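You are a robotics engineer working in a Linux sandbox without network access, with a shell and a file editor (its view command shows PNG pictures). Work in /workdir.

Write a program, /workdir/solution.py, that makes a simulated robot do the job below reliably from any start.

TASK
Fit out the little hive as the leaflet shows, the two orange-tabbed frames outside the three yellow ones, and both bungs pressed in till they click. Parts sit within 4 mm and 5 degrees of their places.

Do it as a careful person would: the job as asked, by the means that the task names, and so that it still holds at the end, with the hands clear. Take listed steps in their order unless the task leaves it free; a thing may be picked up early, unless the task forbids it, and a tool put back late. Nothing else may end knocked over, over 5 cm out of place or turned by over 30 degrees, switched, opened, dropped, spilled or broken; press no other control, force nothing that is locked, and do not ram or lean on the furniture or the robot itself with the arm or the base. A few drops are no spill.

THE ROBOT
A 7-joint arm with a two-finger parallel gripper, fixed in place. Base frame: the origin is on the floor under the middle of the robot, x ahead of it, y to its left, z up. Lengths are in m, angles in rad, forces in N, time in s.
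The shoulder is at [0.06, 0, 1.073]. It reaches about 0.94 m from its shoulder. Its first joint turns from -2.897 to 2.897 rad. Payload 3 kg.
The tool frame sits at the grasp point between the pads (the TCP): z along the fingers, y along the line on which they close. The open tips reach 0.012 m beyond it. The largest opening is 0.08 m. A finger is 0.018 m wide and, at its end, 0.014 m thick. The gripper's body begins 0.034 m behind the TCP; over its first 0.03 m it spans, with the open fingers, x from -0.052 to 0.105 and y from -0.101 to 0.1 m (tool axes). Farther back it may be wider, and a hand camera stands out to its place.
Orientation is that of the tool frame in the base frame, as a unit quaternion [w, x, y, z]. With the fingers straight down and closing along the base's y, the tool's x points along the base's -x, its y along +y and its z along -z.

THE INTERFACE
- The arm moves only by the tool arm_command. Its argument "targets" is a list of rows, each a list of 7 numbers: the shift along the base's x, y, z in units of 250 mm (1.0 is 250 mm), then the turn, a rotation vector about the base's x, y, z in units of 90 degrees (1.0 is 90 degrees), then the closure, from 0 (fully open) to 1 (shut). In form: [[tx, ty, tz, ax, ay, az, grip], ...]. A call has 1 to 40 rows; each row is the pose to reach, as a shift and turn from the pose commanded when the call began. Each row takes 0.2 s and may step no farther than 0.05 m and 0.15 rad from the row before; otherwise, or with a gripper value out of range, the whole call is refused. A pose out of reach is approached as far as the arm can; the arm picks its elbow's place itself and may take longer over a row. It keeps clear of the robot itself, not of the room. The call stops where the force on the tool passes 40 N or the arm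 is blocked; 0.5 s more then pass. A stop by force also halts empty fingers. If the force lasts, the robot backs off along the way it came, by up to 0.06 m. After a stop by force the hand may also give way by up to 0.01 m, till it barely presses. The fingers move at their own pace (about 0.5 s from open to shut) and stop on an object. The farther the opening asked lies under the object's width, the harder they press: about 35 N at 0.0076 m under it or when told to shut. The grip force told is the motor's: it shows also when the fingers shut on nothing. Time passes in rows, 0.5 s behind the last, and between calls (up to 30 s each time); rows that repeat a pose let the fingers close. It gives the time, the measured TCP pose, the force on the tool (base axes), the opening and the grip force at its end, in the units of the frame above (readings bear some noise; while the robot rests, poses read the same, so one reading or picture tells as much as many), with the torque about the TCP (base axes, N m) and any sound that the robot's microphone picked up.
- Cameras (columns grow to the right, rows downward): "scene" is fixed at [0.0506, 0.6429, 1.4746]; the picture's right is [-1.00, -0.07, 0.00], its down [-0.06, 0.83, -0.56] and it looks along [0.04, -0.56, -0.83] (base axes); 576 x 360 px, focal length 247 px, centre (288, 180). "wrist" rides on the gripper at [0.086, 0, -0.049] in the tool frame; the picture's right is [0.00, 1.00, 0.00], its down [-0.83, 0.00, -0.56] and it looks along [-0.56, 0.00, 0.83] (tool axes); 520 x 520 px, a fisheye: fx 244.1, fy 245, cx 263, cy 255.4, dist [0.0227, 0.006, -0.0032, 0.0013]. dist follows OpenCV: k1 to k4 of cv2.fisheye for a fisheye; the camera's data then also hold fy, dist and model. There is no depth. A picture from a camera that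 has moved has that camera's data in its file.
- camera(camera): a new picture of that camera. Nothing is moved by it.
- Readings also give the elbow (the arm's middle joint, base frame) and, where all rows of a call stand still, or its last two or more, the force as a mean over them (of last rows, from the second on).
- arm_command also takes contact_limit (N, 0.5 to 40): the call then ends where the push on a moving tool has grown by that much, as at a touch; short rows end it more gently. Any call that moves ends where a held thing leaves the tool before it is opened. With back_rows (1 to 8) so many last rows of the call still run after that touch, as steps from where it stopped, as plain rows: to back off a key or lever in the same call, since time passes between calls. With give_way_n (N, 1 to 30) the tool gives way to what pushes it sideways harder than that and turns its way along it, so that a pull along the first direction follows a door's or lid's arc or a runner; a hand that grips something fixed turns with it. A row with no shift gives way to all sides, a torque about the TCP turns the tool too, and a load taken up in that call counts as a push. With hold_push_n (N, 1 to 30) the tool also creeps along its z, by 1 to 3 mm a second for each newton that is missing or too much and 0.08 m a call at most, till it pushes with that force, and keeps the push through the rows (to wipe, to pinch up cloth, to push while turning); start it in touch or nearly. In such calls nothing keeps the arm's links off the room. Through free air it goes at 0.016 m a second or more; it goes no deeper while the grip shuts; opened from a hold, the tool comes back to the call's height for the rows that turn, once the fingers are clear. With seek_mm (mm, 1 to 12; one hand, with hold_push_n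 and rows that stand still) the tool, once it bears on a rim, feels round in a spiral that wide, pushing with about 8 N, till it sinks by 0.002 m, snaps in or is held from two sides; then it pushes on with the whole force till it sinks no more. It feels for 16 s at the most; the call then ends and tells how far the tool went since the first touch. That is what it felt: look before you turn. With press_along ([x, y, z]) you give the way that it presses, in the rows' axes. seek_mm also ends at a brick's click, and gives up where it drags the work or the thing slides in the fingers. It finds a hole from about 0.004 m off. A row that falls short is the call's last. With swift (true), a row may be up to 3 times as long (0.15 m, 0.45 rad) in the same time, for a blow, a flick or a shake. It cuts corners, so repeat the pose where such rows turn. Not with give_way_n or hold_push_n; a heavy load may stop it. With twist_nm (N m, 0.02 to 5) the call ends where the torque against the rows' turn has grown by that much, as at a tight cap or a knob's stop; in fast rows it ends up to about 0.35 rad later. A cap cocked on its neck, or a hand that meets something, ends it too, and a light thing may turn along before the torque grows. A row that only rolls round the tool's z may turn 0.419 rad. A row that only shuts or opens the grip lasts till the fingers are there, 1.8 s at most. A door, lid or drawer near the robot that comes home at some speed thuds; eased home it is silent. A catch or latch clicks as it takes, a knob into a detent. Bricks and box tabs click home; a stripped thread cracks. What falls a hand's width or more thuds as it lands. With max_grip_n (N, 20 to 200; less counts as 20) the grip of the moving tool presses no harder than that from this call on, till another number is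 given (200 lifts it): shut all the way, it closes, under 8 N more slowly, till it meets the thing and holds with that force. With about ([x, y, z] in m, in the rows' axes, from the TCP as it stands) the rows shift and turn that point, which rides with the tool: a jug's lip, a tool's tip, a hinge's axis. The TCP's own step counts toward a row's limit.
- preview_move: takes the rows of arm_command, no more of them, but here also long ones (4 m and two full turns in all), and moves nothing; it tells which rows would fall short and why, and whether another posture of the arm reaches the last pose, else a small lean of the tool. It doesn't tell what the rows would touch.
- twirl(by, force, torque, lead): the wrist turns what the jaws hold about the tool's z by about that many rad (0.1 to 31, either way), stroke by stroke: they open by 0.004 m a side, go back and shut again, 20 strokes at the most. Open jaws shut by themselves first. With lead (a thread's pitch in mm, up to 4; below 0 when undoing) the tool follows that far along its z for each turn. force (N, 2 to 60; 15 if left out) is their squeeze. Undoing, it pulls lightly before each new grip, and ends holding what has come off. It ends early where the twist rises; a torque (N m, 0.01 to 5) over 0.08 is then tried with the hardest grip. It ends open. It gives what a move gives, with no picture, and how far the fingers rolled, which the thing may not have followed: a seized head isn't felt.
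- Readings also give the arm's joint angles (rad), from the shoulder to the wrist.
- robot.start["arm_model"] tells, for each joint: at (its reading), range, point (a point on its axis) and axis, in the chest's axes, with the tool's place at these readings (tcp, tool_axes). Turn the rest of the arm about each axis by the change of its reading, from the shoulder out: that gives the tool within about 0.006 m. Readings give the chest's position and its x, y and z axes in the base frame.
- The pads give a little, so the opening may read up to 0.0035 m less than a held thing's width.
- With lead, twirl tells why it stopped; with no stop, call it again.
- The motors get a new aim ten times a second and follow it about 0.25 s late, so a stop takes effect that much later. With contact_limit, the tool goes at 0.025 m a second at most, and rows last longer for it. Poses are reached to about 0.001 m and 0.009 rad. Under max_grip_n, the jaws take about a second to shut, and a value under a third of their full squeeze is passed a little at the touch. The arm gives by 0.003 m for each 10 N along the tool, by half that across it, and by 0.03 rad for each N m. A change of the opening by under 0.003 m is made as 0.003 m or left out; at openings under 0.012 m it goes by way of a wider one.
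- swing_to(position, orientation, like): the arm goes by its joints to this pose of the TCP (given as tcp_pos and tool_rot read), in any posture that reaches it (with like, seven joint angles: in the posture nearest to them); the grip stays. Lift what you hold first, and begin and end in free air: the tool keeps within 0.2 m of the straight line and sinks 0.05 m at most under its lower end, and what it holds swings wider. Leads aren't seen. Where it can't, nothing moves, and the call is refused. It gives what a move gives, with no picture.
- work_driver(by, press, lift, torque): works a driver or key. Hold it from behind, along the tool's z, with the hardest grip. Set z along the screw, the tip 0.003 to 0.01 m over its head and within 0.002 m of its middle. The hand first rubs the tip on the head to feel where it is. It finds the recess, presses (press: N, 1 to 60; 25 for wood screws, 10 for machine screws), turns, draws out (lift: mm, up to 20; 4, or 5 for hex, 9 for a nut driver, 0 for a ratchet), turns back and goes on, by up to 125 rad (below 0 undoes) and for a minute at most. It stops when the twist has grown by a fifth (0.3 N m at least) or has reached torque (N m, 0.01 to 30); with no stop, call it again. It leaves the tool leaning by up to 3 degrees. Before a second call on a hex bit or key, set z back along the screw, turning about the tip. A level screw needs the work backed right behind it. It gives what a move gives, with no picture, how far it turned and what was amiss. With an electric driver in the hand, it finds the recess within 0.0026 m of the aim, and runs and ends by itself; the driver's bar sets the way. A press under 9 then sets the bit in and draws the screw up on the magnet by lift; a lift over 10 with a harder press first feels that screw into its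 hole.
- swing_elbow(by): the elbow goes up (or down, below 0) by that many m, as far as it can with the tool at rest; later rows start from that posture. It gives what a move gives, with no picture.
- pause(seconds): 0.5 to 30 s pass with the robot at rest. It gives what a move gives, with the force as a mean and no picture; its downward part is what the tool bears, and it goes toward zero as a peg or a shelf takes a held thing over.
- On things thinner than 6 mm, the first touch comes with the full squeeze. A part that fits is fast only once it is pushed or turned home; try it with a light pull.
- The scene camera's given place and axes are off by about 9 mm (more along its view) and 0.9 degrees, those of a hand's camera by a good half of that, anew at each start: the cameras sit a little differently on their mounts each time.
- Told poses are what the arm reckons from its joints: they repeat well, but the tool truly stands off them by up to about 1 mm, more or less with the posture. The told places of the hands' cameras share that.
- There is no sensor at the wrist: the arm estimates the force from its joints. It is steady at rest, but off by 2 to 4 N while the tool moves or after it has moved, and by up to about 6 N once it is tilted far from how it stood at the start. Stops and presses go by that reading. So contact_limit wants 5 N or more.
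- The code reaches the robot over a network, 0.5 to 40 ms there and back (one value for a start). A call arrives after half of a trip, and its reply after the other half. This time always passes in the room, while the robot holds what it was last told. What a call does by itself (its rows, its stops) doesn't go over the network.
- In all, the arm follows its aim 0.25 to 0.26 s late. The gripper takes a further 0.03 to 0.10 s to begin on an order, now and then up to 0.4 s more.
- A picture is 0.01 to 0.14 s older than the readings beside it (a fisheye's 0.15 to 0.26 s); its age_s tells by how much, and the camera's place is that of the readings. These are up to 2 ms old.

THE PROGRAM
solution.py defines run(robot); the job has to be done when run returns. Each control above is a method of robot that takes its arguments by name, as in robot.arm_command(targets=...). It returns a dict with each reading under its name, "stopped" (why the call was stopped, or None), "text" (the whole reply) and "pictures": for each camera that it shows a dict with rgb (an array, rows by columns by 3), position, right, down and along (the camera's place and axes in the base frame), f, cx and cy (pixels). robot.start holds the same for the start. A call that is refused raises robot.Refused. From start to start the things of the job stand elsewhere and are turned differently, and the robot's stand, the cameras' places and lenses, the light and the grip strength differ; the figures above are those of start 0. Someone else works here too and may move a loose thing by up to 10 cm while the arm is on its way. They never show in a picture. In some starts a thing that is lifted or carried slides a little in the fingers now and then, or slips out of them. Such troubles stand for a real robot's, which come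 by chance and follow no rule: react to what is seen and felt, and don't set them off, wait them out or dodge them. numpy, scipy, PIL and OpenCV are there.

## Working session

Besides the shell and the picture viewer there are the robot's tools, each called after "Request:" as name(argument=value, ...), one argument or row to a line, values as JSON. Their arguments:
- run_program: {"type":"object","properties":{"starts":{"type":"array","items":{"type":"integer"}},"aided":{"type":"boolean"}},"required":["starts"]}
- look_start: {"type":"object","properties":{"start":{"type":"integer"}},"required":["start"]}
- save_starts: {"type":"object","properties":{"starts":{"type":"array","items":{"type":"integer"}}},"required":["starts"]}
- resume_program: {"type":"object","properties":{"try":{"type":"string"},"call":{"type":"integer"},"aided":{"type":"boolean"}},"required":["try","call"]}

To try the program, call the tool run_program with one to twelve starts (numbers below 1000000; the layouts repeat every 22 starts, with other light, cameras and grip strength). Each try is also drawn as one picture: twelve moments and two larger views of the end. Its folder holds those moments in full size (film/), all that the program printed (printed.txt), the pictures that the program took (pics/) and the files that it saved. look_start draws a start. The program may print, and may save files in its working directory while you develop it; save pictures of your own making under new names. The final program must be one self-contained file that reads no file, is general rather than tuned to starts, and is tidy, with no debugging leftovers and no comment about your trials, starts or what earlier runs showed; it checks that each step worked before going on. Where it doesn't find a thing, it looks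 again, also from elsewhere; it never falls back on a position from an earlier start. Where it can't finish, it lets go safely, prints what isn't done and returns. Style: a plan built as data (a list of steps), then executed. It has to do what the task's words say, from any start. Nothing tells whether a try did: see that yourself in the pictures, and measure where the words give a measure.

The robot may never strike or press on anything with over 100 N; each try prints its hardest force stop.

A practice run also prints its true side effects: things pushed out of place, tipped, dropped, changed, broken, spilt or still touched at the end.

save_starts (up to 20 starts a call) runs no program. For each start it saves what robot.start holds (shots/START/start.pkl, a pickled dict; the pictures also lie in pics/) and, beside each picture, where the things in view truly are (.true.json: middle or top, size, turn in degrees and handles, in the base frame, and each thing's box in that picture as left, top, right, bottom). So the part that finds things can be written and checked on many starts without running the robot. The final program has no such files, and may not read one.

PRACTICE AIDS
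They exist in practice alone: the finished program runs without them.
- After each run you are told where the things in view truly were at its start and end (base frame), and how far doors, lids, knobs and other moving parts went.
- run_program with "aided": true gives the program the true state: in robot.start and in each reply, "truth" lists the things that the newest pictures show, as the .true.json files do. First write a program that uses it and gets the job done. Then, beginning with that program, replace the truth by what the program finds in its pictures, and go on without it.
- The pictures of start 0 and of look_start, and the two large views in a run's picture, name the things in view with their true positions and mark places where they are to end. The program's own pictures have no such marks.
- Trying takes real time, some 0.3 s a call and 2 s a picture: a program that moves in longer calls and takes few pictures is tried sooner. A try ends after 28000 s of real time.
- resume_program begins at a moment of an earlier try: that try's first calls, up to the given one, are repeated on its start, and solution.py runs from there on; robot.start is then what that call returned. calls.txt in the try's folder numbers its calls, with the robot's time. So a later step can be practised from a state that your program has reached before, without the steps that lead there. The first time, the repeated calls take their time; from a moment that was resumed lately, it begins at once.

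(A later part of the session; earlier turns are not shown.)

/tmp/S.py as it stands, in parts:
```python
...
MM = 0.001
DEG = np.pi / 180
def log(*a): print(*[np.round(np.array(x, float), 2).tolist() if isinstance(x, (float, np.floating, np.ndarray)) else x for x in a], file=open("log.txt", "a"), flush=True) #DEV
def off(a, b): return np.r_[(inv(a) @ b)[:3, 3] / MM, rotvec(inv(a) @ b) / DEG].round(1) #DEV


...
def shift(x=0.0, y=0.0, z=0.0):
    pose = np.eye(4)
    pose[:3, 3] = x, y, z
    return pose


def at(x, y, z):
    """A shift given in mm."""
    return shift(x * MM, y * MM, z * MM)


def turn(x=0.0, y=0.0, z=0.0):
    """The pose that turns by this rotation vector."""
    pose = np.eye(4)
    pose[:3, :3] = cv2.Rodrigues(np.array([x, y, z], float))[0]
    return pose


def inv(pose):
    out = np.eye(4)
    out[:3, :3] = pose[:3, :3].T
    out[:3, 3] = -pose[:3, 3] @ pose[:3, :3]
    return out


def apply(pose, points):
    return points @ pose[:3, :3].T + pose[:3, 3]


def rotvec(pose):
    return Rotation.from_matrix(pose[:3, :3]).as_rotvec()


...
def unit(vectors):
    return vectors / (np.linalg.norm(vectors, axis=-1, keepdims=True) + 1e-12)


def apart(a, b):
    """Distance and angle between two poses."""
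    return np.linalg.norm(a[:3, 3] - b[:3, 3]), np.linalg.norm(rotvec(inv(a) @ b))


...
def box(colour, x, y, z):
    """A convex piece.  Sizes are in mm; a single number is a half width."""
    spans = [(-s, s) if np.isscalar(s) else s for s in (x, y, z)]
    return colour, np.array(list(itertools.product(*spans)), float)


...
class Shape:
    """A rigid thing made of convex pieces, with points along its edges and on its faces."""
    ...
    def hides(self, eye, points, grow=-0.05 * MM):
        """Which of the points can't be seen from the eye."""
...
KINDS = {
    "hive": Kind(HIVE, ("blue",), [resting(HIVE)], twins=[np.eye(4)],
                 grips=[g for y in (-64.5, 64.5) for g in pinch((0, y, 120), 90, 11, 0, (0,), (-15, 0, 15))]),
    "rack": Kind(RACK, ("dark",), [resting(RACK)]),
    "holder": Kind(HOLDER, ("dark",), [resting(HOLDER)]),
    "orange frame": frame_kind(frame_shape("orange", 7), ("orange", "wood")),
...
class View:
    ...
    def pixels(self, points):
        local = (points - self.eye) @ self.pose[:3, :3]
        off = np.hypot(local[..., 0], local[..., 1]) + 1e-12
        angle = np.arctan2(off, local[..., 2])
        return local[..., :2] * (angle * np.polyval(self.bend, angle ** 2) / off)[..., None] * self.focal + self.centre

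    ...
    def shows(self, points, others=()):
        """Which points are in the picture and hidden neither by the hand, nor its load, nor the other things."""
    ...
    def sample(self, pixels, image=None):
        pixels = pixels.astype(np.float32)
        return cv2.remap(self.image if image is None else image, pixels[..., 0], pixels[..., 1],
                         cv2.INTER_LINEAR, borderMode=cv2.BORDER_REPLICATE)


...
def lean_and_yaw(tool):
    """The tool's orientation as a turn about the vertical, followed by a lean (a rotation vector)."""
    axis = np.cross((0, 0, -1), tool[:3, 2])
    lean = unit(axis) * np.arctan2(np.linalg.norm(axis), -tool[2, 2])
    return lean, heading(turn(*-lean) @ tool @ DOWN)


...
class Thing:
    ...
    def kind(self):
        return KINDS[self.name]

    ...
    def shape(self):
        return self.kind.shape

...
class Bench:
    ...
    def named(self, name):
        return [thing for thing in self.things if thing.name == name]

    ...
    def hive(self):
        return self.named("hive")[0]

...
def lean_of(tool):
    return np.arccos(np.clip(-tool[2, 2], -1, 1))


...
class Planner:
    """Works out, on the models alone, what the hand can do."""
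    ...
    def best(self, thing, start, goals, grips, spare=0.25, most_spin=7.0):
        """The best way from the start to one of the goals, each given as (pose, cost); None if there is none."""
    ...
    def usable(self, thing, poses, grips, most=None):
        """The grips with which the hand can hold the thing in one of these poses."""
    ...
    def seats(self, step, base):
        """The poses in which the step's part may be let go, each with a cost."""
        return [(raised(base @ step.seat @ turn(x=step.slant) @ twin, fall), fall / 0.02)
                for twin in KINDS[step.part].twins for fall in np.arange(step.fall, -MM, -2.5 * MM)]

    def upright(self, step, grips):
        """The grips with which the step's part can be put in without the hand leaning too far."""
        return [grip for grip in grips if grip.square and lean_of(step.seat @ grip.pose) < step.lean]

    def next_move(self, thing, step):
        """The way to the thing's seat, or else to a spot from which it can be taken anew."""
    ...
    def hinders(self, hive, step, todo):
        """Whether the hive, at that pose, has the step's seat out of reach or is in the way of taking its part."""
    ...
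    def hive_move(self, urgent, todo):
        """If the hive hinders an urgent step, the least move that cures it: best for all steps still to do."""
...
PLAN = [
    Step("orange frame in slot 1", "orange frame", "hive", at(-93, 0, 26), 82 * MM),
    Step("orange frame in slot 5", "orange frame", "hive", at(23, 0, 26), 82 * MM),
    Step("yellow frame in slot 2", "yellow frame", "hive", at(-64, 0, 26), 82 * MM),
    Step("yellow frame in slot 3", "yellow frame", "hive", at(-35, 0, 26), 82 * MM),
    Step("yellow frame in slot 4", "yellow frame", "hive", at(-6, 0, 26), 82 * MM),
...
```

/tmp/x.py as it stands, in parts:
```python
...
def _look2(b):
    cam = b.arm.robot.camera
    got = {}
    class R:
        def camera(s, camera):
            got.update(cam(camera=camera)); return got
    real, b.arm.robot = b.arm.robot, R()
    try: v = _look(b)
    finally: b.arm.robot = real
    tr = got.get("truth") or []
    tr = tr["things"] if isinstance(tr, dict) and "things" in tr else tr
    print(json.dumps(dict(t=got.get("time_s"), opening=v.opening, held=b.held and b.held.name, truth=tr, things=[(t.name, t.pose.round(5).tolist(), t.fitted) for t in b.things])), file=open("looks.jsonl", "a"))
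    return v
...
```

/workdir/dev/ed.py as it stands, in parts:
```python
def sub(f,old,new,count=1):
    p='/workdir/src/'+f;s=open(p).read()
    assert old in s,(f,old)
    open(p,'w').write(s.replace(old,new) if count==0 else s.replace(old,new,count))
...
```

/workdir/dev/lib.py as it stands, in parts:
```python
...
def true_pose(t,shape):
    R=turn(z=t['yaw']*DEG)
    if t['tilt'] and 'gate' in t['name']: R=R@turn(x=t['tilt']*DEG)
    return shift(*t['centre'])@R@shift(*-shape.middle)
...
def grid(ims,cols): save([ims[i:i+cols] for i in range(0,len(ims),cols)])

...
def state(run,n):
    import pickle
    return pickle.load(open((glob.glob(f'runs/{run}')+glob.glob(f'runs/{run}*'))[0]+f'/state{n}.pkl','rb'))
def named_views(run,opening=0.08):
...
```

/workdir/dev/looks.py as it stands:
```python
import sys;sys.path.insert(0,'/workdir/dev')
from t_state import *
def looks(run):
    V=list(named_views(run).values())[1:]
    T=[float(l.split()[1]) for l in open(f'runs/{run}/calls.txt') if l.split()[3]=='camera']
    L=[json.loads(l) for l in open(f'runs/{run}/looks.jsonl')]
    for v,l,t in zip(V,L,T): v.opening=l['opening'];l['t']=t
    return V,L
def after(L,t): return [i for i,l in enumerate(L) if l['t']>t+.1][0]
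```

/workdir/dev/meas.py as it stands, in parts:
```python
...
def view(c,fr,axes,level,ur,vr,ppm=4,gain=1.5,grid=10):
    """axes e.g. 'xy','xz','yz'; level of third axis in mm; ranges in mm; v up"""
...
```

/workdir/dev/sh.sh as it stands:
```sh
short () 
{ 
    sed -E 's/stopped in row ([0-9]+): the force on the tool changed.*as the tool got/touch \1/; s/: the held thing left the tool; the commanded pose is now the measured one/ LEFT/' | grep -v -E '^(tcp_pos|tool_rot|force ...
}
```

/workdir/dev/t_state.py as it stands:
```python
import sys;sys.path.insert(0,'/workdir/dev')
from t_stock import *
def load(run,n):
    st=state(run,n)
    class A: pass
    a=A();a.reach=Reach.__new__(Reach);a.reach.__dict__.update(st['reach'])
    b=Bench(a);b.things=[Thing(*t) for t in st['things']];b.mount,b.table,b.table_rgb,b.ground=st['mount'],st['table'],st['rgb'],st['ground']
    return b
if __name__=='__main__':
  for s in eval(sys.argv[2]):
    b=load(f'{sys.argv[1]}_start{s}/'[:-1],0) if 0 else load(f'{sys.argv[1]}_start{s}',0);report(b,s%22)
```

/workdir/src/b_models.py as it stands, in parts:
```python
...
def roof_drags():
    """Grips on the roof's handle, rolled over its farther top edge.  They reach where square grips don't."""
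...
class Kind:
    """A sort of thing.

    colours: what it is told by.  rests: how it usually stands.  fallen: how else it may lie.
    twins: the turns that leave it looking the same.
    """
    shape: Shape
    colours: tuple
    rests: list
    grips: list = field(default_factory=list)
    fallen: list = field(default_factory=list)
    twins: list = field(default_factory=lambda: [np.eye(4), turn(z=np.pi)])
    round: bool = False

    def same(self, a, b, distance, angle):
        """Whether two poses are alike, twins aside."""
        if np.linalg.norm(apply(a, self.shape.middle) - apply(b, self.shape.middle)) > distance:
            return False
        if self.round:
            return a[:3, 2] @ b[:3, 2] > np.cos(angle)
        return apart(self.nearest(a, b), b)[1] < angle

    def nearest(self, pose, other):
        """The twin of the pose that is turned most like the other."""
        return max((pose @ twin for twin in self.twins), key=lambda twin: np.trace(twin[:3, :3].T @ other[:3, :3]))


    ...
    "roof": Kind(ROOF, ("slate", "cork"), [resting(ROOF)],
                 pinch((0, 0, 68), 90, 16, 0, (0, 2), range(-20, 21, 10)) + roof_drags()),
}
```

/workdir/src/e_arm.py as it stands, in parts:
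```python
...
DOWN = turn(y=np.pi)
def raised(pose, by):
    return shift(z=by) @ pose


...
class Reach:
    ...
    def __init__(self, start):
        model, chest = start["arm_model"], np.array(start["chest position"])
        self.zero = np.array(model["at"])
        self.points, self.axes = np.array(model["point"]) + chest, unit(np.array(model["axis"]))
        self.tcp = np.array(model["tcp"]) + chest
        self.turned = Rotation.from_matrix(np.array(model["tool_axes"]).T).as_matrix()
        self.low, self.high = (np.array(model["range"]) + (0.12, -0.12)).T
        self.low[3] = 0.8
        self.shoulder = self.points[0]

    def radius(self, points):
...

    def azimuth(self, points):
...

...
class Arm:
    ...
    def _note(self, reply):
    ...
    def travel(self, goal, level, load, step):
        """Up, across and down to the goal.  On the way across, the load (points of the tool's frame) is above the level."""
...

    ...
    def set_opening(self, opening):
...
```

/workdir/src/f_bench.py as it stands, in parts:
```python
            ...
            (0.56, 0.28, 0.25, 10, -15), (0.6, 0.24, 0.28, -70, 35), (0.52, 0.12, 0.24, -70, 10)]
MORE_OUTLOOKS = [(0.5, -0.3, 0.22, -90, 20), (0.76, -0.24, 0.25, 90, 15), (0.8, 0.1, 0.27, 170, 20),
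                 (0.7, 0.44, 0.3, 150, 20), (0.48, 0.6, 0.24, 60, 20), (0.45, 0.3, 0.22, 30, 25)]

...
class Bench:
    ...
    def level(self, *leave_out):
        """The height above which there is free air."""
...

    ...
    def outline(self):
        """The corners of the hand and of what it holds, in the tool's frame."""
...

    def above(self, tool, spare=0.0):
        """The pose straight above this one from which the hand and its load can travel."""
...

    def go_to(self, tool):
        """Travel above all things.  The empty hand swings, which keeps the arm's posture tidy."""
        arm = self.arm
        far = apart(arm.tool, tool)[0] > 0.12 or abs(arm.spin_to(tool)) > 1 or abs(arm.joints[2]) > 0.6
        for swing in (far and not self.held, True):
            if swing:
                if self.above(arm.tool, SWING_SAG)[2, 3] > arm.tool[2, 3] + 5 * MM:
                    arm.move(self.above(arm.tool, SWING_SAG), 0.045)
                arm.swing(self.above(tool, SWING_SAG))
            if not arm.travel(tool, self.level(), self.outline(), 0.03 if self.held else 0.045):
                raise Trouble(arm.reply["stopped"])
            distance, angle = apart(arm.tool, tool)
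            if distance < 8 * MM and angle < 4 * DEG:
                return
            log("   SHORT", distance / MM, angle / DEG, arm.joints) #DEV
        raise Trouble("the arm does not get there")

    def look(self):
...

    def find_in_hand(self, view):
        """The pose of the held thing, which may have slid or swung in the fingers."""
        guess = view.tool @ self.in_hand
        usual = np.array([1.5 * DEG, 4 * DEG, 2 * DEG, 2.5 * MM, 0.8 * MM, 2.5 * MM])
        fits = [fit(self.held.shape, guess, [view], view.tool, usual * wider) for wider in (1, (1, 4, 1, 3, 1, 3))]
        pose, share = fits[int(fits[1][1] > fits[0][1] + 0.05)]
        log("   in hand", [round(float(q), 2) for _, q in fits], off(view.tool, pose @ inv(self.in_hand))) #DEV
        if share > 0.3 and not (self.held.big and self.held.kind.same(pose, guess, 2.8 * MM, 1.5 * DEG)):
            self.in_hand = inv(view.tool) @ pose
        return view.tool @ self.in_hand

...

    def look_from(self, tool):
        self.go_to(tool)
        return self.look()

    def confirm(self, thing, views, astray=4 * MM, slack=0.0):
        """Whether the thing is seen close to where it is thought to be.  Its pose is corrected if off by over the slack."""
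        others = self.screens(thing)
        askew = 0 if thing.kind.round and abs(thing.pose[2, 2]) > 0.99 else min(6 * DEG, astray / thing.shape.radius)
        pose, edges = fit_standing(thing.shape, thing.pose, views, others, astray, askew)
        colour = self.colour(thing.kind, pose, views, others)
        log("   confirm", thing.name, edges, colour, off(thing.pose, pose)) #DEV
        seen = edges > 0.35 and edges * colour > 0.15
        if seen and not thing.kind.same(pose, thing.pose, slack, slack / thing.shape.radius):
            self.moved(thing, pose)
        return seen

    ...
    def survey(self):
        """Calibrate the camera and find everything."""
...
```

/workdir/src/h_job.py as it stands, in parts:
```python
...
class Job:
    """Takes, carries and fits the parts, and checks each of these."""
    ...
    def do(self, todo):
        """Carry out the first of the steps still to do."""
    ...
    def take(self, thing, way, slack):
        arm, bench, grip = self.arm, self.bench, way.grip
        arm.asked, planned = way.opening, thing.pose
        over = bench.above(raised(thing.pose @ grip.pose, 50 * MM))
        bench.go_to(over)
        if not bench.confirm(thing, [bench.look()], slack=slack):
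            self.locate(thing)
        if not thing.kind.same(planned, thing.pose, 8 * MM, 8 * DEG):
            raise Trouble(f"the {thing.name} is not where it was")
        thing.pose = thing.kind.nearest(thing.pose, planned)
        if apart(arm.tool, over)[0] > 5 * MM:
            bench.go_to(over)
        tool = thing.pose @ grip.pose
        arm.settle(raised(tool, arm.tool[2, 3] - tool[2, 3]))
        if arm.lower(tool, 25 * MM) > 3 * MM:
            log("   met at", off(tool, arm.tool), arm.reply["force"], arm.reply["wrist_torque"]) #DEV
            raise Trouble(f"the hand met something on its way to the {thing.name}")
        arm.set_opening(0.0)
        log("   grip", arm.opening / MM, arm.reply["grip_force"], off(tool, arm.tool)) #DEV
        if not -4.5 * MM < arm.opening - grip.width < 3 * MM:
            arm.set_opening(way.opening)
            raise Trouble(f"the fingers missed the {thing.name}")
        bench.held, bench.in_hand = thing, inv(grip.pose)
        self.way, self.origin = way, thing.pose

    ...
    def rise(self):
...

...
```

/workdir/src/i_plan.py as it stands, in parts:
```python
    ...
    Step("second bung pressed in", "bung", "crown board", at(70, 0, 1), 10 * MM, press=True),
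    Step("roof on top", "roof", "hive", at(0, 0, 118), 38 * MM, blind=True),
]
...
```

View /workdir/dev/m.png

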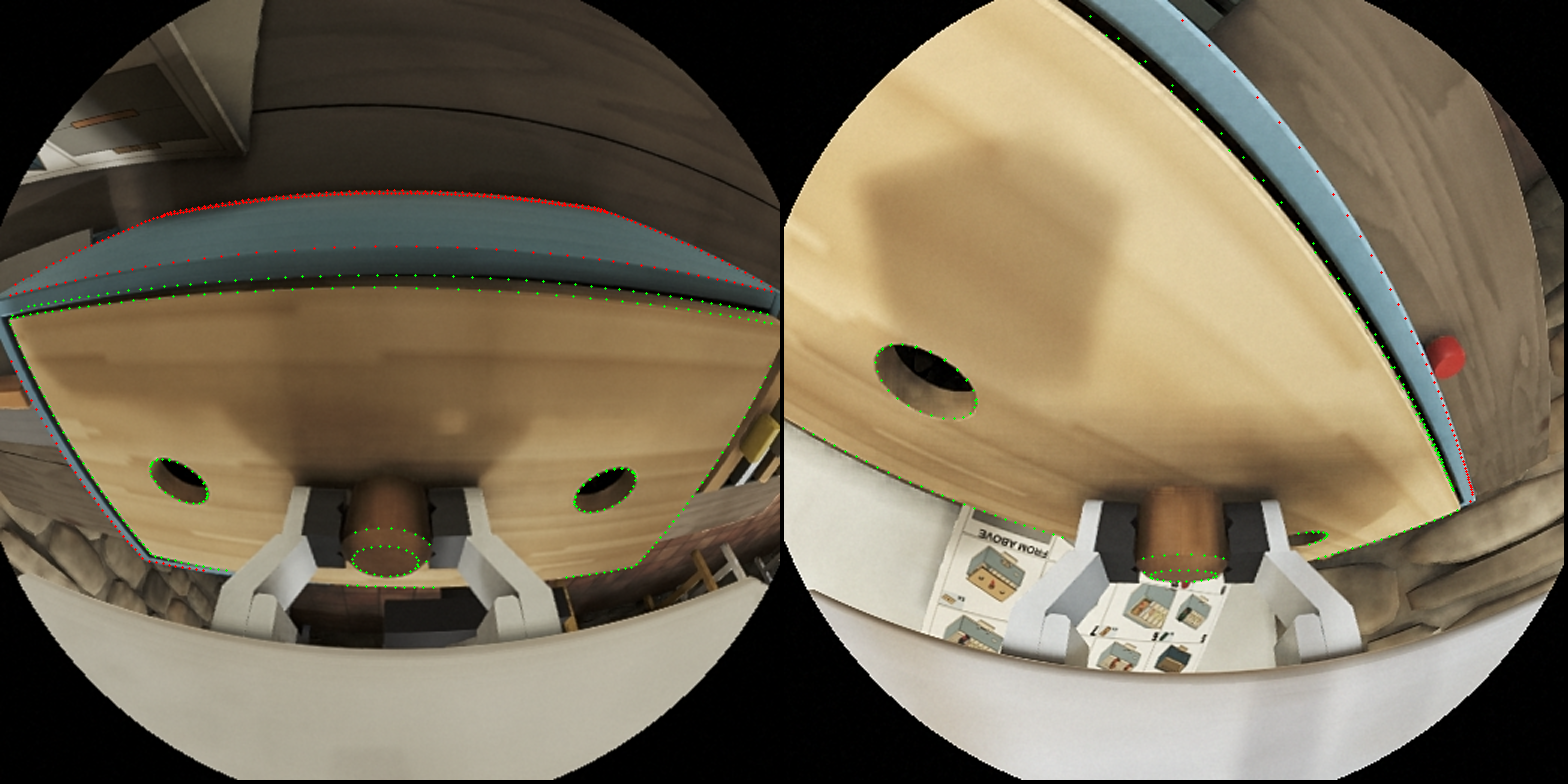

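```bash
cd /workdir; grep -c "True [0-9.]* [0-9.]* \[" runs/018_*/log.txt >/dev/null; grep -H "way.*False True" runs/018_*/log.txt runs/016_*/log.txt| cut -c6-90; grep -H dragged runs/018_*/log.txt runs/016_*/log.txt | cut -c6-120; cat > /tmp/t.py <<'E'
import sys;sys.path.insert(0,'/workdir/dev')
from looks import *
S.log=lambda *a:None
b=load('018_start1',0);P=Planner(b)
for t in b.named('bung'):
    g=P.usable(t,[t.pose],t.kind.grips)
    print(t.pose[:3,3],len(g),[(round(lean_of(t.pose@x.pose)/DEG),round(lean_and_yaw(t.pose@x.pose)[1]/DEG)) for x in g][:12])
print([P.hinders(b.hive.pose,st,PLAN[9:]) for st in PLAN[9:]])
w=P.hive_move(PLAN[9:],PLAN[9:]);print(w and off(b.hive.pose,w.goal))
b=load('018_start1',2);P=Planner(b)
t=[t for t in b.named('bung') if not t.fitted][0]
g=P.usable(t,[t.pose],t.kind.grips);print(len(g),[(round(lean_of(t.pose@x.pose)/DEG),round(lean_and_yaw(t.pose@x.pose)[1]/DEG)) for x in g][:12])
print(P.next_move(t,PLAN[11]))
print(off(b.named('rack')[0].pose,t.pose),off(b.hive.pose,t.pose))
E
python3 /tmp/t.py
```

```text
018_start0/log.txt:  way roof False True 21.48 33.81 [700.0, 460.0, 739.84]
018_start15/log.txt:  way roof False True 10.0 32.0 [660.0, 500.0, 740.17]
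018_start16/log.txt:  way roof False True 17.96 35.19 [640.0, 520.0, 740.09]
018_start17/log.txt:  way roof False True 31.47 37.71 [700.0, 460.0, 739.9]
018_start18/log.txt:  way roof False True 29.39 36.42 [620.0, 580.0, 739.95]
018_start19/log.txt:  way roof False True 20.0 32.0 [660.0, 540.0, 739.95]
018_start20/log.txt:  way roof False True 31.47 37.71 [580.0, 640.0, 739.79]
018_start9/log.txt:  way roof False True 30.0 37.71 [560.0, 580.0, 740.07]
016_start1/log.txt:  way hive False True 0.0 27.0 [665.87, 245.12, 739.64]
016_start1/log.txt:  way hive False True 0.13 27.0 [664.88, 244.76, 739.64]
016_start10/log.txt:  way roof False True 12.78 31.79 [660.0, 500.0, 739.47]
016_start12/log.txt:  way hive False True 0.0 27.0 [724.03, 219.08, 740.05]
016_start12/log.txt:  way roof False True 17.96 33.12 [680.0, 520.0, 740.05]
016_start2/log.txt:  way roof False True 30.95 31.79 [740.0, 440.0, 740.31]
016_start4/log.txt:  way roof False True 17.96 33.12 [660.0, 500.0, 739.95]
016_start5/log.txt:  way roof False True 30.95 31.79 [600.0, 600.0, 739.44]
016_start5/log.txt:  way roof False True 30.95 31.79 [600.0, 600.0, 739.44]
016_start5/log.txt:  way roof False True 30.95 31.79 [600.0, 600.0, 739.44]
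016_start5/log.txt:  way roof False True 30.95 31.79 [600.0, 600.0, 739.44]
016_start5/log.txt:  way roof False True 30.95 31.79 [600.0, 600.0, 739.44]
016_start8/log.txt:  way roof False True 20.0 30.0 [680.0, 480.0, 739.53]
016_start9/log.txt:  way roof False True 30.0 35.4 [620.0, 600.0, 740.05]
016_start9/log.txt:  way roof False True 13.39 31.79 [580.0, 580.0, 740.05]
016_start9/log.txt:  way roof False True 8.77 31.79 [580.0, 580.0, 740.05]
018_start0/log.txt:   dragged [-0.2, -0.7, -1.8, -0.1, 0.1, -0.0] [2.4, 0.9, 6.7] 16.3
018_start15/log.txt:   dragged [0.1, -0.4, -0.0, 0.0, -0.2, 0.1] [2.2, 0.3, -0.3] 16.0
018_start16/log.txt:   dragged [1.3, 1.9, -2.1, 0.1, 0.1, -0.1] [2.5, 1.8, 7.5] 17.5
018_start17/log.txt:   dragged [1.8, 4.9, -5.7, -0.9, -0.0, -0.2] [-2.9, -1.3, 4.3] 0.0
018_start18/log.txt:   dragged [-0.8, -1.5, -1.4, -0.2, -0.2, 0.3] [1.8, 3.3, 4.4] 18.7
018_start19/log.txt:   dragged [0.0, 0.3, -0.1, 0.1, -0.2, 0.2] [1.0, -1.1, -0.6] 15.8
018_start20/log.txt:   dragged [0.9, 3.0, -0.8, -0.7, 0.1, -0.3] [2.9, -0.5, 9.5] 18.5
018_start9/log.txt:   dragged [-2.2, -41.4, 15.9, 1.1, -0.3, 0.4] [-1.8, 0.8, 3.8] 0.0
016_start1/log.txt:   dragged [-10.6, 22.6, -0.3, -0.1, 0.0, -26.1] [-1.6, -1.1, -0.1] 10.8
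016_start1/log.txt:   dragged [0.1, 0.1, -0.5, -0.1, 0.2, -1.2] [1.8, -1.0, 0.3] 11.0
016_start10/log.txt:   dragged [-1.1, -1.7, -2.3, -0.1, 0.2, 0.7] [2.3, -0.4, 3.9] 16.3
016_start12/log.txt:   dragged [0.9, -0.7, 0.1, -0.1, -0.1, 0.1] [4.2, -0.8, 0.1] 11.0
016_start12/log.txt:   dragged [1.1, -2.4, -2.0, -0.1, -0.2, -0.1] [2.8, -2.2, 5.0] 17.5
016_start2/log.txt:   dragged [-0.4, -0.2, -1.4, 0.0, -0.1, 0.5] [2.0, 1.4, 6.3] 16.6
016_start4/log.txt:   dragged [0.4, -1.3, -1.1, -0.3, -0.1, 0.2] [2.4, 1.2, 5.8] 18.0
016_start8/log.txt:   dragged [-0.0, -0.5, 0.0, 0.0, -0.0, 0.1] [0.1, -0.4, -0.3] 15.8
016_start9/log.txt:   dragged [0.0, -9.8, -0.1, 0.8, -0.2, -0.1] [-1.0, 0.1, 3.2] 0.0
016_start9/log.txt:   dragged [-0.4, -2.4, -4.2, 0.4, -0.0, 0.0] [1.3, 0.8, 9.2] 16.3
[0.47773175 0.21900958 0.73910265] 154 [(45, 90), (45, 90), (30, 90), (30, 90), (15, 90), (15, 90), (0, 90), (0, 90), (15, -90), (15, -90), (15, 90), (15, 90)]
[0.67530793 0.03961576 0.73910265] 0 []
[False, False, True, False]
None
0 []
None
[-30.2 146.8   0.    0.    0.    0.3] [181.5 -57.1   0.    0.    0.   88.2]
```

```bash
cd /workdir; cat > /tmp/t.py <<'E'
import sys;sys.path.insert(0,'/workdir/dev')
from looks import *
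V,L=looks('016_start11')
i=after(L,71)
ims=[V[k].rgb for k in (i-1,i+1,i+2)]
for t in L[i+1]['truth']:
    if 'frame' in t['name']: print(t)
V,L=looks('016_start2')
ims+=[V[[i for i,l in enumerate(L) if l['held']==n][0]].rgb for n in ('orange frame','yellow frame','grid')]
grid(ims,3)
E
python3 /tmp/t.py
```

```text
{'name': 'full comb frame', 'centre': [0.727, 0.218, 0.879], 'size': [0.02, 0.116, 0.094], 'yaw': 8.0, 'tilt': 43, 'foot_top_z': [0.805, 0.953]}
{'name': 'wax sheet frame', 'centre': [0.805, 0.09, 0.797], 'size': [0.02, 0.116, 0.094], 'yaw': -90.0, 'tilt': 0, 'foot_top_z': [0.75, 0.844]}
{'name': 'wax sheet frame', 'centre': [0.805, 0.014, 0.797], 'size': [0.02, 0.116, 0.094], 'yaw': -90.0, 'tilt': 0, 'foot_top_z': [0.75, 0.844]}
{'name': 'wax sheet frame', 'centre': [0.805, -0.1, 0.797], 'size': [0.02, 0.116, 0.094], 'yaw': -90.0, 'tilt': 0, 'foot_top_z': [0.75, 0.844]}
{'name': 'full comb frame', 'centre': [0.805, -0.062, 0.797], 'size': [0.02, 0.116, 0.094], 'yaw': -90.0, 'tilt': 0, 'foot_top_z': [0.75, 0.844]}
```

View /workdir/dev/m.png

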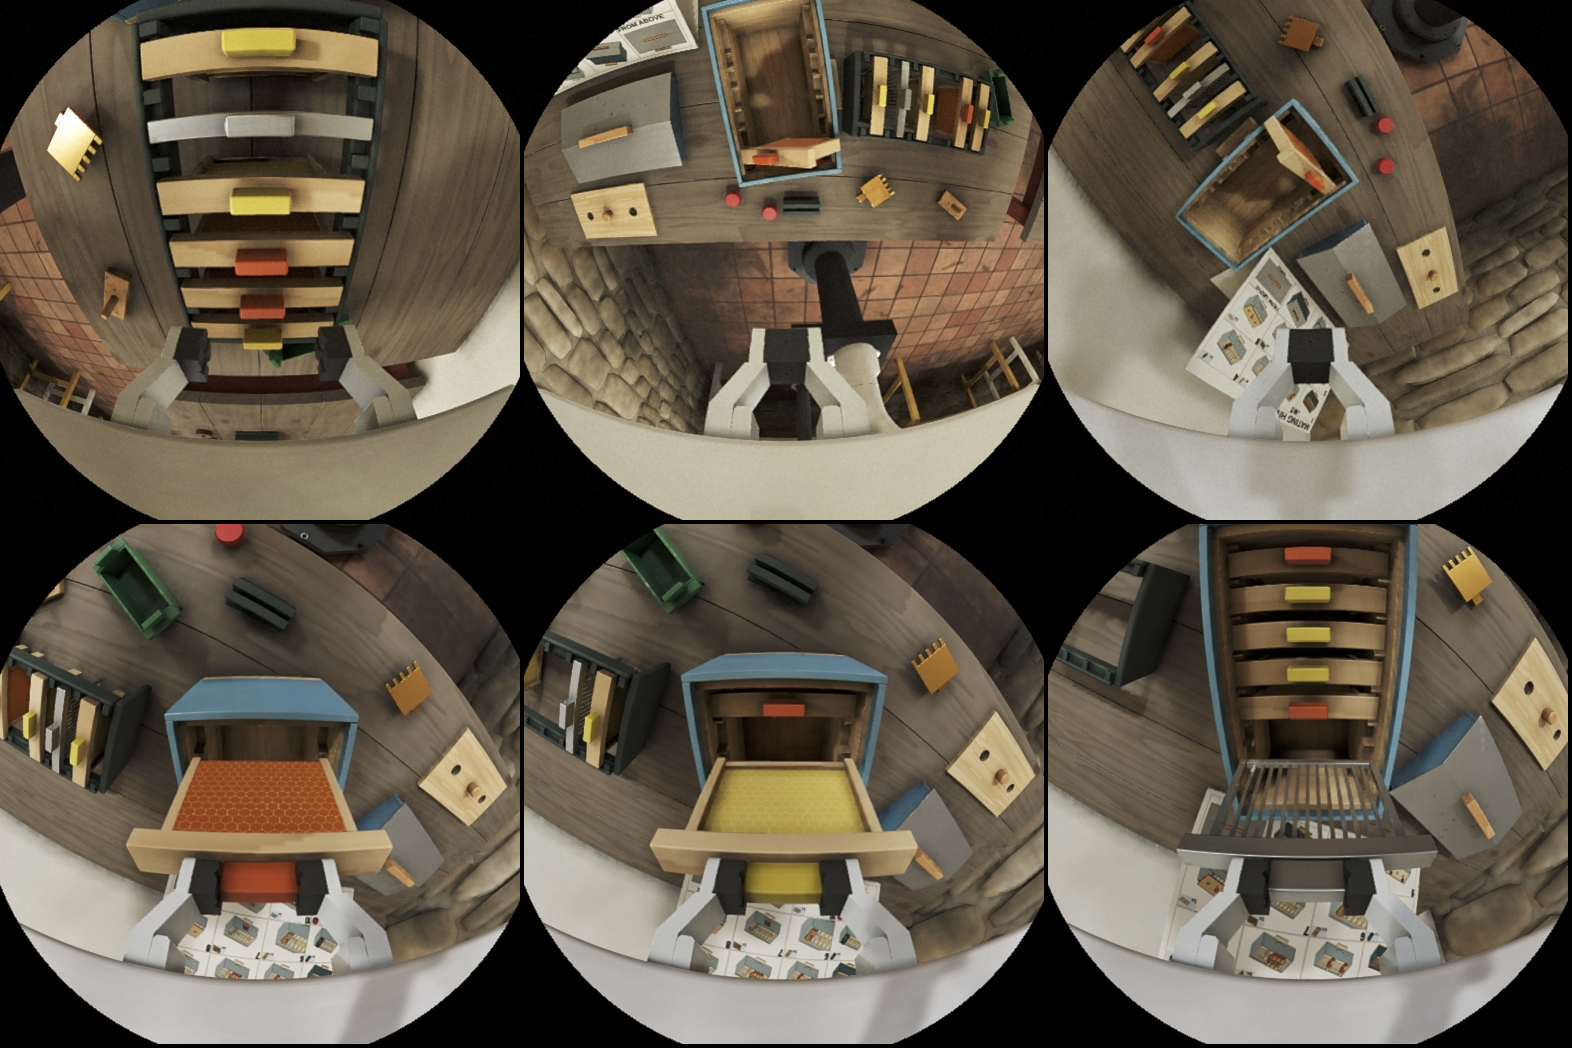

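```bash
cd /workdir; . dev/sh.sh; sed -n '/^== first/,$p' runs/018_start14/log.txt | short 120 | head -12; cat dev/t_col.py | head -40; cat > /tmp/t.py <<'E'
import sys;sys.path.insert(0,'/workdir/dev')
from looks import *
from collections import defaultdict
R=defaultdict(list)
TN={'orange frame':'full comb frame','yellow frame':'wax sheet frame','grid':'queen excluder grid'}
for s in (2,3,4,6,9,13,12,10):
    V,L=looks(f'016_start{s}');rgb=state(f'016_start{s}',0)['rgb']
    for v,l in zip(V,L):
        n=l['held']
        if n in TN and v.opening>.02:
            sh=KINDS[n].shape
            tt=[t for t in l['truth'] if t['name']==TN[n]]
            if not tt: continue
            T=true_pose(min(tt,key=lambda t:np.linalg.norm(np.array(t['centre'])-v.tool[:3,3])),sh)
            eye=apply(inv(T),v.eye);si=unit(eye-sh.face);i=np.flatnonzero((si*sh.normal).sum(1)>.3)
            i=i[v.shows(apply(T,sh.face[i]))];i=i[~sh.hides(eye,sh.face[i]+.5*MM*si[i])]
            px=v.sample(v.pixels(apply(T,sh.face[i]))[None])[0]
            lg=np.log((px/rgb+.05)/1.05);t=np.c_[lg[:,0]-lg[:,1],lg[:,2]-lg[:,1],lg[:,1]]
            for c in set(sh.face_colour[i]): R[n,c].append(t[sh.face_colour[i]==c])
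for k,r in R.items():
    a=np.vstack(r);q=np.percentile(a,[16,50,84],axis=0);print(k,q[1].round(2),((q[2]-q[0])/2).round(2))
E
python3 /tmp/t.py
```

```text
== first bung pressed in 122.7
  way bung True False 15.0 46.0 [808.35, 279.9, 862.57]
   confirm bung 0.69 0.95 [0.4, -0.0, 0.0, 0.0, 0.0, 0.0]
   grip 28.6 40.8 [-0.1, -0.1, -0.2, 0.3, 0.2, -0.2]
   in hand [0.87, 0.87] [-0.4, 0.3, 1.7, -0.1, 0.3, 0.0]
   confirm crown board 0.83 0.08 [0.3, -0.1, 0.0, 0.0, 0.0, 0.1]
   stop: stopped in row 38 LEFT ['heard: thud'] [-0.6, 1.1, -1.4] [-0.1, 0.09, -0.01]
  SLIP call began 158.3 ended 166.4 [808.3, 280.1, 931.9] [580.4, -199.6, 1040.3] 0.0 'tion: [-0.0001, -0.0001, 1.0731]\
  TROUBLE stopped in row 38 LEFT
   confirm bung 0.23 0.0 [2.6, -6.3, 0.6, 0.0, 0.0, 0.0]
bung [0.25, 0.07, 0.06, 0.05, 0.04]
   found again bung [38.7, -47.7, -251.3, 143.6, -100.7, 4.7]
import sys;sys.path.insert(0,'/workdir/dev')
from lib import *
import pickle
M=pickle.load(open('dev/mounts.pkl','rb'))
SH={'hive box':HIVE,'full comb frame':frame_shape('orange',7),'wax sheet frame':frame_shape('yellow',1),'queen excluder grid':GRID,'green feeder':FEEDER,'cork float':FLOAT,'entrance gate':GATE,'crown board':CROWN,'hive roof':ROOF,'red bung':BUNG}
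def world(s):
    tr=truth(s);it=[(SH[t['name']],true_pose(t,SH[t['name']])) for t in tr]
    g=[t for t in tr if 'grid' in t['name']][0]['centre']
    return it+[(RACK,shift(g[0],g[1]-0.057,0.74)),(HOLDER,shift(g[0]-0.2084,g[1]+0.145,0.74))]
if __name__=='__main__':
  D={}
  for run,(m,H) in M.items():
    s=int(run.split('start')[1]);V=run_views(run,m)[:10];it=world(s);tabs=[]
    g=it[-2][1][:3,3]
    X=np.array([(g[0]+x,g[1]+y,0.74) for x in np.arange(-.27,.12,.01) for y in np.arange(-.2,.7,.01)])
    for v in V:
        p=X[v.shows(X,it)];c=v.sample(v.pixels(p)[None])[0];tabs.append(c)
    ref=np.median(np.vstack(tabs),0);print(s,ref.round(),[int(np.median(t[:,1])) for t in tabs])
    for v,t in zip(V,tabs):
        D.setdefault('table',[]).append(t/ref)
        for k,(sh,T) in enumerate(it):
            eye=apply(inv(T),v.eye);si=unit(eye-sh.face);ok=(si*sh.normal).sum(1)>0.4
            ok[ok]=~sh.hides(eye,sh.face[ok]+0.5*MM*si[ok]);ok[ok]=v.shows(apply(T,sh.face[ok]),it[:k]+it[k+1:])
            if not ok.any(): continue
            c=v.sample(v.pixels(apply(T,sh.face[ok]))[None])[0]/ref
            for n in set(sh.face_colour[ok]):
                top=(sh.normal[ok]@T[2,:3]>0.7)
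                for nm,mk in (('T',top),('s',~top)):
                    D.setdefault(n+('F' if sh is FLOAT else 'H' if sh is HIVE else '')+'.'+nm,[]).append(c[(sh.face_colour[ok]==n)&mk])
  for n,c in sorted(D.items()):
    c=np.log(np.vstack(c)+0.05)-np.log(1.05)
    if len(c)<30: continue
    f=np.c_[c[:,0]-c[:,1],c[:,2]-c[:,1],c[:,1]]
    print(f'{n:10s}',len(c),*[np.percentile(f[:,i],[10,50,90]).round(2) for i in range(3)])
('orange frame', np.str_('wax')) [ 0.51 -0.48  0.07] [0.05 0.06 0.18]
('orange frame', np.str_('wood')) [ 0.06 -0.14  0.64] [0.05 0.07 0.24]
('orange frame', np.str_('orange')) [ 0.62 -0.25 -0.19] [0.12 0.12 0.25]
('yellow frame', np.str_('yellow')) [ 0.03 -0.61  0.51] [0.04 0.13 0.28]
('yellow frame', np.str_('wood')) [ 0.06 -0.15  0.63] [0.05 0.07 0.28]
('yellow frame', np.str_('wax')) [ 0.   -0.43  0.82] [0.03 0.07 0.12]
('grid', np.str_('grid')) [ 0.03 -0.04  0.11] [0.09 0.11 0.27]
('grid', np.str_('grey')) [-0.05  0.08  0.22] [0.05 0.05 0.38]
```

```bash
cd /workdir; cat > dev/t_tint.py <<'E'
import sys;sys.path.insert(0,'/workdir/dev')
from looks import *
from collections import defaultdict
R=defaultdict(list)
runs=[f'016_start{s}' for s in (2,3,4,6,9,13,12)]+[f'018_start{s}' for s in (14,16,17,20,21,1)]
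for run in runs:
    V,L=looks(run);rgb=state(run,0)['rgb'];ground=state(run,0)['ground'];tab=[]
    for v,l in list(zip(V,L))[9:][::2]:
        th=[(n,np.array(p)) for n,p,f in l['things']]
        if not th: continue
        if l['held']:
            tt=[np.array(t['centre']) for t in l['truth']]
            th=[(n,p) for n,p in th if n!=l['held']]
            v.load=[(Shape([box('x',*( (140,140,(-10,80)) if KINDS[l['held']].shape.radius>.12 else (60,60,(-10,100)) if KINDS[l['held']].shape.radius>.05 else (25,25,(-10,30))))],pitch=60),v.tool)]
        it=[(KINDS[n].shape,p) for n,p in th]
        def tint(P):
            lg=np.log((v.sample(v.pixels(P)[None])[0]/rgb+.05)/1.05);return np.c_[lg[:,0]-lg[:,1],lg[:,2]-lg[:,1],lg[:,1]]
        X=np.array([(x,y,.74) for x in np.arange(.4,.9,.03) for y in np.arange(-.3,.7,.03)]);X=X[(X[:,:2]@ground[:,:2].T+ground[:,2]).max(1)<0]
        X=X[v.shows(X,it)]
        if len(X)>5: R['table','table'].append(tint(X));tab.append(np.median(tint(X)[:,2]))
        for k,(n,T) in enumerate(th):
            sh=KINDS[n].shape
            if np.linalg.norm(v.eye-T[:3,3])>.4: continue
            eye=apply(inv(T),v.eye);si=unit(eye-sh.face);i=np.flatnonzero((si*sh.normal).sum(1)>.35);i=i[::1+len(i)//250]
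            i=i[v.shows(apply(T,sh.face[i]),it[:k]+it[k+1:])];i=i[~sh.hides(eye,sh.face[i]+.5*MM*si[i])]
            if not len(i): continue
            t=tint(apply(T,sh.face[i]))
            for c in set(sh.face_colour[i]): R[str(c),n].append(t[sh.face_colour[i]==c])
    print(run,np.percentile(tab,[0,25,75,100]).round(2))
import pickle;pickle.dump(dict(R),open('dev/tints.pkl','wb'))
for k,r in sorted(R.items()):
    a=np.vstack(r)
    if len(a)<200: continue
    q=np.percentile(a,[10,50,90],axis=0);print(f'{k[0]:7s}{k[1][:8]:9s}',len(a),*[f'{q[0,j]:.2f}/{q[1,j]:.2f}/{q[2,j]:.2f}' for j in range(3)],sep='\t')
E
time python3 dev/t_tint.py
```

```text
016_start2 [-0.26  0.06  0.17  0.28]
016_start3 [-0.15  0.04  0.18  0.39]
016_start4 [-0.11  0.09  0.2   0.27]
016_start6 [-0.1   0.01  0.17  0.24]
016_start9 [-0.38  0.01  0.2   0.38]
016_start13 [-0.28 -0.    0.13  0.23]
016_start12 [-0.57 -0.06  0.1   0.23]
018_start14 [-0.23 -0.19  0.17  0.21]
018_start16 [0.02 0.08 0.17 0.23]
018_start17 [-0.13 -0.07  0.14  0.2 ]
018_start20 [-0.22 -0.13  0.08  0.23]
018_start21 [-0.03  0.15  0.2   0.31]
018_start1 [-0.18  0.06  0.13  0.2 ]
blue   hive     	3024	-0.42/-0.32/-0.21	0.16/0.26/0.37	-0.28/0.31/0.67
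blue   roof     	380	-0.43/-0.36/-0.29	0.27/0.33/0.39	-0.32/0.00/0.46
cork   crown bo 	348	0.10/0.19/0.27	-0.27/-0.20/-0.12	-0.33/0.37/0.72
cork   float    	5782	0.07/0.15/0.22	-0.28/-0.22/-0.14	-0.74/0.31/0.74
cork   roof     	597	0.08/0.16/0.23	-0.27/-0.20/-0.09	-0.05/0.46/0.72
dark   holder   	8864	-0.20/-0.15/-0.07	-0.04/0.06/0.13	-1.39/-0.43/-0.06
dark   rack     	6891	-0.20/-0.14/-0.01	-0.04/0.04/0.11	-1.08/-0.60/-0.11
gold   gate     	9165	0.04/0.22/0.29	-0.58/-0.46/-0.25	-0.38/0.28/0.81
green  feeder   	6891	-0.55/-0.37/-0.21	-0.41/-0.20/-0.08	-1.41/-0.69/0.06
grey   grid     	4660	-0.11/-0.04/0.05	-0.14/0.06/0.15	-0.57/0.07/0.79
grid   grid     	2398	-0.06/0.00/0.09	-0.27/0.01/0.08	-0.82/-0.42/0.17
hole   crown bo 	252	-0.00/0.08/0.26	-0.27/-0.13/0.03	-2.39/-0.40/0.28
orange orange f 	1915	0.39/0.57/0.66	-0.38/-0.29/-0.18	-0.90/-0.13/0.24
pine   crown bo 	11185	-0.02/0.05/0.13	-0.21/-0.13/-0.05	0.37/0.74/0.91
red    bung     	13118	0.47/0.77/0.90	-0.02/0.07/0.13	-0.99/-0.33/0.14
slate  roof     	7762	-0.11/-0.07/-0.03	0.05/0.10/0.17	0.21/0.47/0.80
table  table    	16573	-0.02/0.02/0.06	-0.04/-0.00/0.06	-0.39/0.09/0.34
wax    orange f 	1377	0.23/0.39/0.49	-0.60/-0.46/-0.31	-1.51/-1.04/-0.38
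wax    yellow f 	1294	0.02/0.09/0.19	-0.53/-0.42/-0.23	-1.41/-0.19/0.57
wood   hive     	4316	0.04/0.13/0.22	-0.28/-0.16/-0.07	-1.14/-0.33/0.40
wood   orange f 	7672	0.05/0.13/0.20	-0.23/-0.16/-0.09	-0.72/-0.00/0.63
wood   yellow f 	13388	0.03/0.10/0.16	-0.24/-0.17/-0.09	-0.54/0.28/0.71
yellow yellow f 	3074	-0.04/0.02/0.11	-0.68/-0.56/-0.37	-0.13/0.62/0.92
real	0m14.749s
user	0m14.273s
sys	0m0.901s
```

```bash
cd /workdir; python3 - <<'E'
import sys;sys.path.insert(0,'/workdir/dev')
from ed import *
f='f_bench.py'
sub(f,'''        if share > 0.3 and not (self.held.big and self.held.kind.same(pose, guess, 2.8 * MM, 1.5 * DEG)):
            self.in_hand = inv(view.tool) @ pose
''','''        if share > 0.3:
            change = inv(view.tool) @ pose @ inv(self.in_hand)
            if abs(change[0, 3]) < self.held.kind.vague:
                change[0, 3] = 0
            self.in_hand = change @ self.in_hand
''')
sub(f,'''    def look_from(self, tool):
        self.go_to(tool)
        return self.look()
''','''    def look_over(self, spot):
        """Views of the surroundings of a spot from four sides."""
        reach = self.arm.reach
        spot = reach.shoulder + (spot - reach.shoulder) * np.clip(reach.radius(spot), 0.45, 0.72) / reach.radius(spot)
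        places = [self.above(shift(*spot[:2], self.table + 0.22) @ turn(z=reach.azimuth(spot) + yaw) @ DOWN)
                  for yaw in np.array([-135, -45, 45, 135]) * DEG]
        places.sort(key=self.arm.spin_to, reverse=bool(self.arm.joints[6] < 0))
        return [self.look_from(tool) for tool in places]

    def look_from(self, tool):
        self.go_to(tool, exactly=False)
        return self.look()
''')
sub(f,'def go_to(self, tool):','def go_to(self, tool, exactly=True):')
sub(f,'if distance < 8 * MM and angle < 4 * DEG:','if not exactly or distance < 8 * MM and angle < 4 * DEG:')
sub(f,'''        seen = edges > 0.35 and edges * colour > 0.15''','''        seen = edges > 0.35 and edges * colour > 0.15 or thing.big and edges > 0.6''')
sub(f,'(0.8, 0.1, 0.27, 170, 20),\n                 (0.7, 0.44, 0.3, 150, 20)','(0.76, 0.1, 0.27, 170, 20),\n                 (0.64, 0.42, 0.28, 150, 10)')
f='b_models.py'
sub(f,'''    twins: the turns that leave it looking the same.
''','''    twins: the turns that leave it looking the same.  vague: a smaller slide in the fingers can't be told.
''')
sub(f,'''    round: bool = False
''','''    round: bool = False
    vague: float = 0.0
''')
sub(f,'range(-20, 21, 10)) + roof_drags()),','range(-40, 41, 10)) + roof_drags(), vague=2.8 * MM),')
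sub('i_plan.py','38 * MM, blind=True)','38 * MM, blind=True, lean=41 * DEG)')
sub('e_arm.py','self.low[3] = 0.8','self.low[3] = 0.68')
sub('h_job.py','arm.set_opening(0.0)','arm.set_opening(0.0 if grip.square else grip.width - 2.5 * MM)')
E
cat > dev/x_drop.py <<'E'
def run(robot):
    import random
    job = Job(robot); b, arm, P = job.bench, job.arm, job.planner
    b.survey()
    rnd = random.Random(int(abs(b.hive.pose[0, 3]) * 1e7))
    def dump(n): pickle.dump(dict(things=[(t.name, t.pose, t.fitted) for t in b.things], mount=b.mount, table=b.table, rgb=b.table_rgb, ground=b.ground, time=arm.reply["time_s"], asked=arm.asked, reach=arm.reach.__dict__), open(f"state{n}.pkl", "wb"))
    dump(0)
    k = rnd.choice([0, 1, 2, 3, 4])
    for n in range(k): job.do(PLAN[n:])
    cases = []
    for n in [k] + rnd.sample([5, 6, 7, 8, 10], 4) + [rnd.choice([9, 12, 11])]:
        step = PLAN[n]
        try:
            thing = [t for t in b.named(step.part) if not t.fitted][0]
            seat = b.hive.pose @ (step.seat if step.base == "hive" else at(83, 0, 72) if n == 7 else step.seat @ at(0, 0, 122))
            way = P.best(thing, thing.pose, P.seats(step, seat @ inv(step.seat)), P.upright(step, thing.kind.grips)) or P.best(thing, thing.pose, [(thing.pose, 0)], [g for g in thing.kind.grips if g.square])
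            job.take(thing, way, 0)
            goal = way.goal if apart(way.goal, thing.pose)[0] > .02 else shift(*(seat - thing.pose)[:3, 3]) @ thing.pose
            tool = b.above(raised(goal @ inv(b.in_hand), .02))
            got = []; real = arm.run; arm.run = lambda poses, **o: got.append(poses) or True
            arm.travel(tool, b.level(), b.outline(), 0.03); arm.run = real
            poses = got[0]; cut = rnd.randint(int(.3 * len(poses)), len(poses) - 1)
            rows = [[*((p - arm.tool)[:3, 3] / 0.25), *(rotvec(p @ inv(arm.tool)) / (np.pi / 2)), 1 if i < cut else 1 - (way.grip.width + .012) / .08] for i, p in enumerate(poses[:min(cut + 3, len(poses))] + [poses[min(cut + 2, len(poses) - 1)]] * 2)]
            if len(rows) > 40: rows = rows[:40]; rows[-1][6] = rows[-2][6] = 0.2
            arm._note(robot.arm_command(targets=np.round(rows, 5).tolist()))
            spot = apply(arm.tool @ b.in_hand, thing.shape.middle)
            b.held = None; b.things.remove(thing); arm.asked = .08
            first = sum(1 for _ in open("looks.jsonl"))
            b.look_over(spot)
            cases.append((thing.name, spot.tolist(), first, [(t.name, t.pose, t.fitted) for t in b.things]))
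            pickle.dump(cases, open("cases.pkl", "wb"))
        except Exception as e:
            print(step.part, repr(e)[:100]); b.held = None
            try: job.rise()
            except Exception: pass
E
cat dev/x_data.py dev/x_drop.py > /tmp/x.py; python3 dev/build.py /tmp/x.py
```

```text
1760 lines
```

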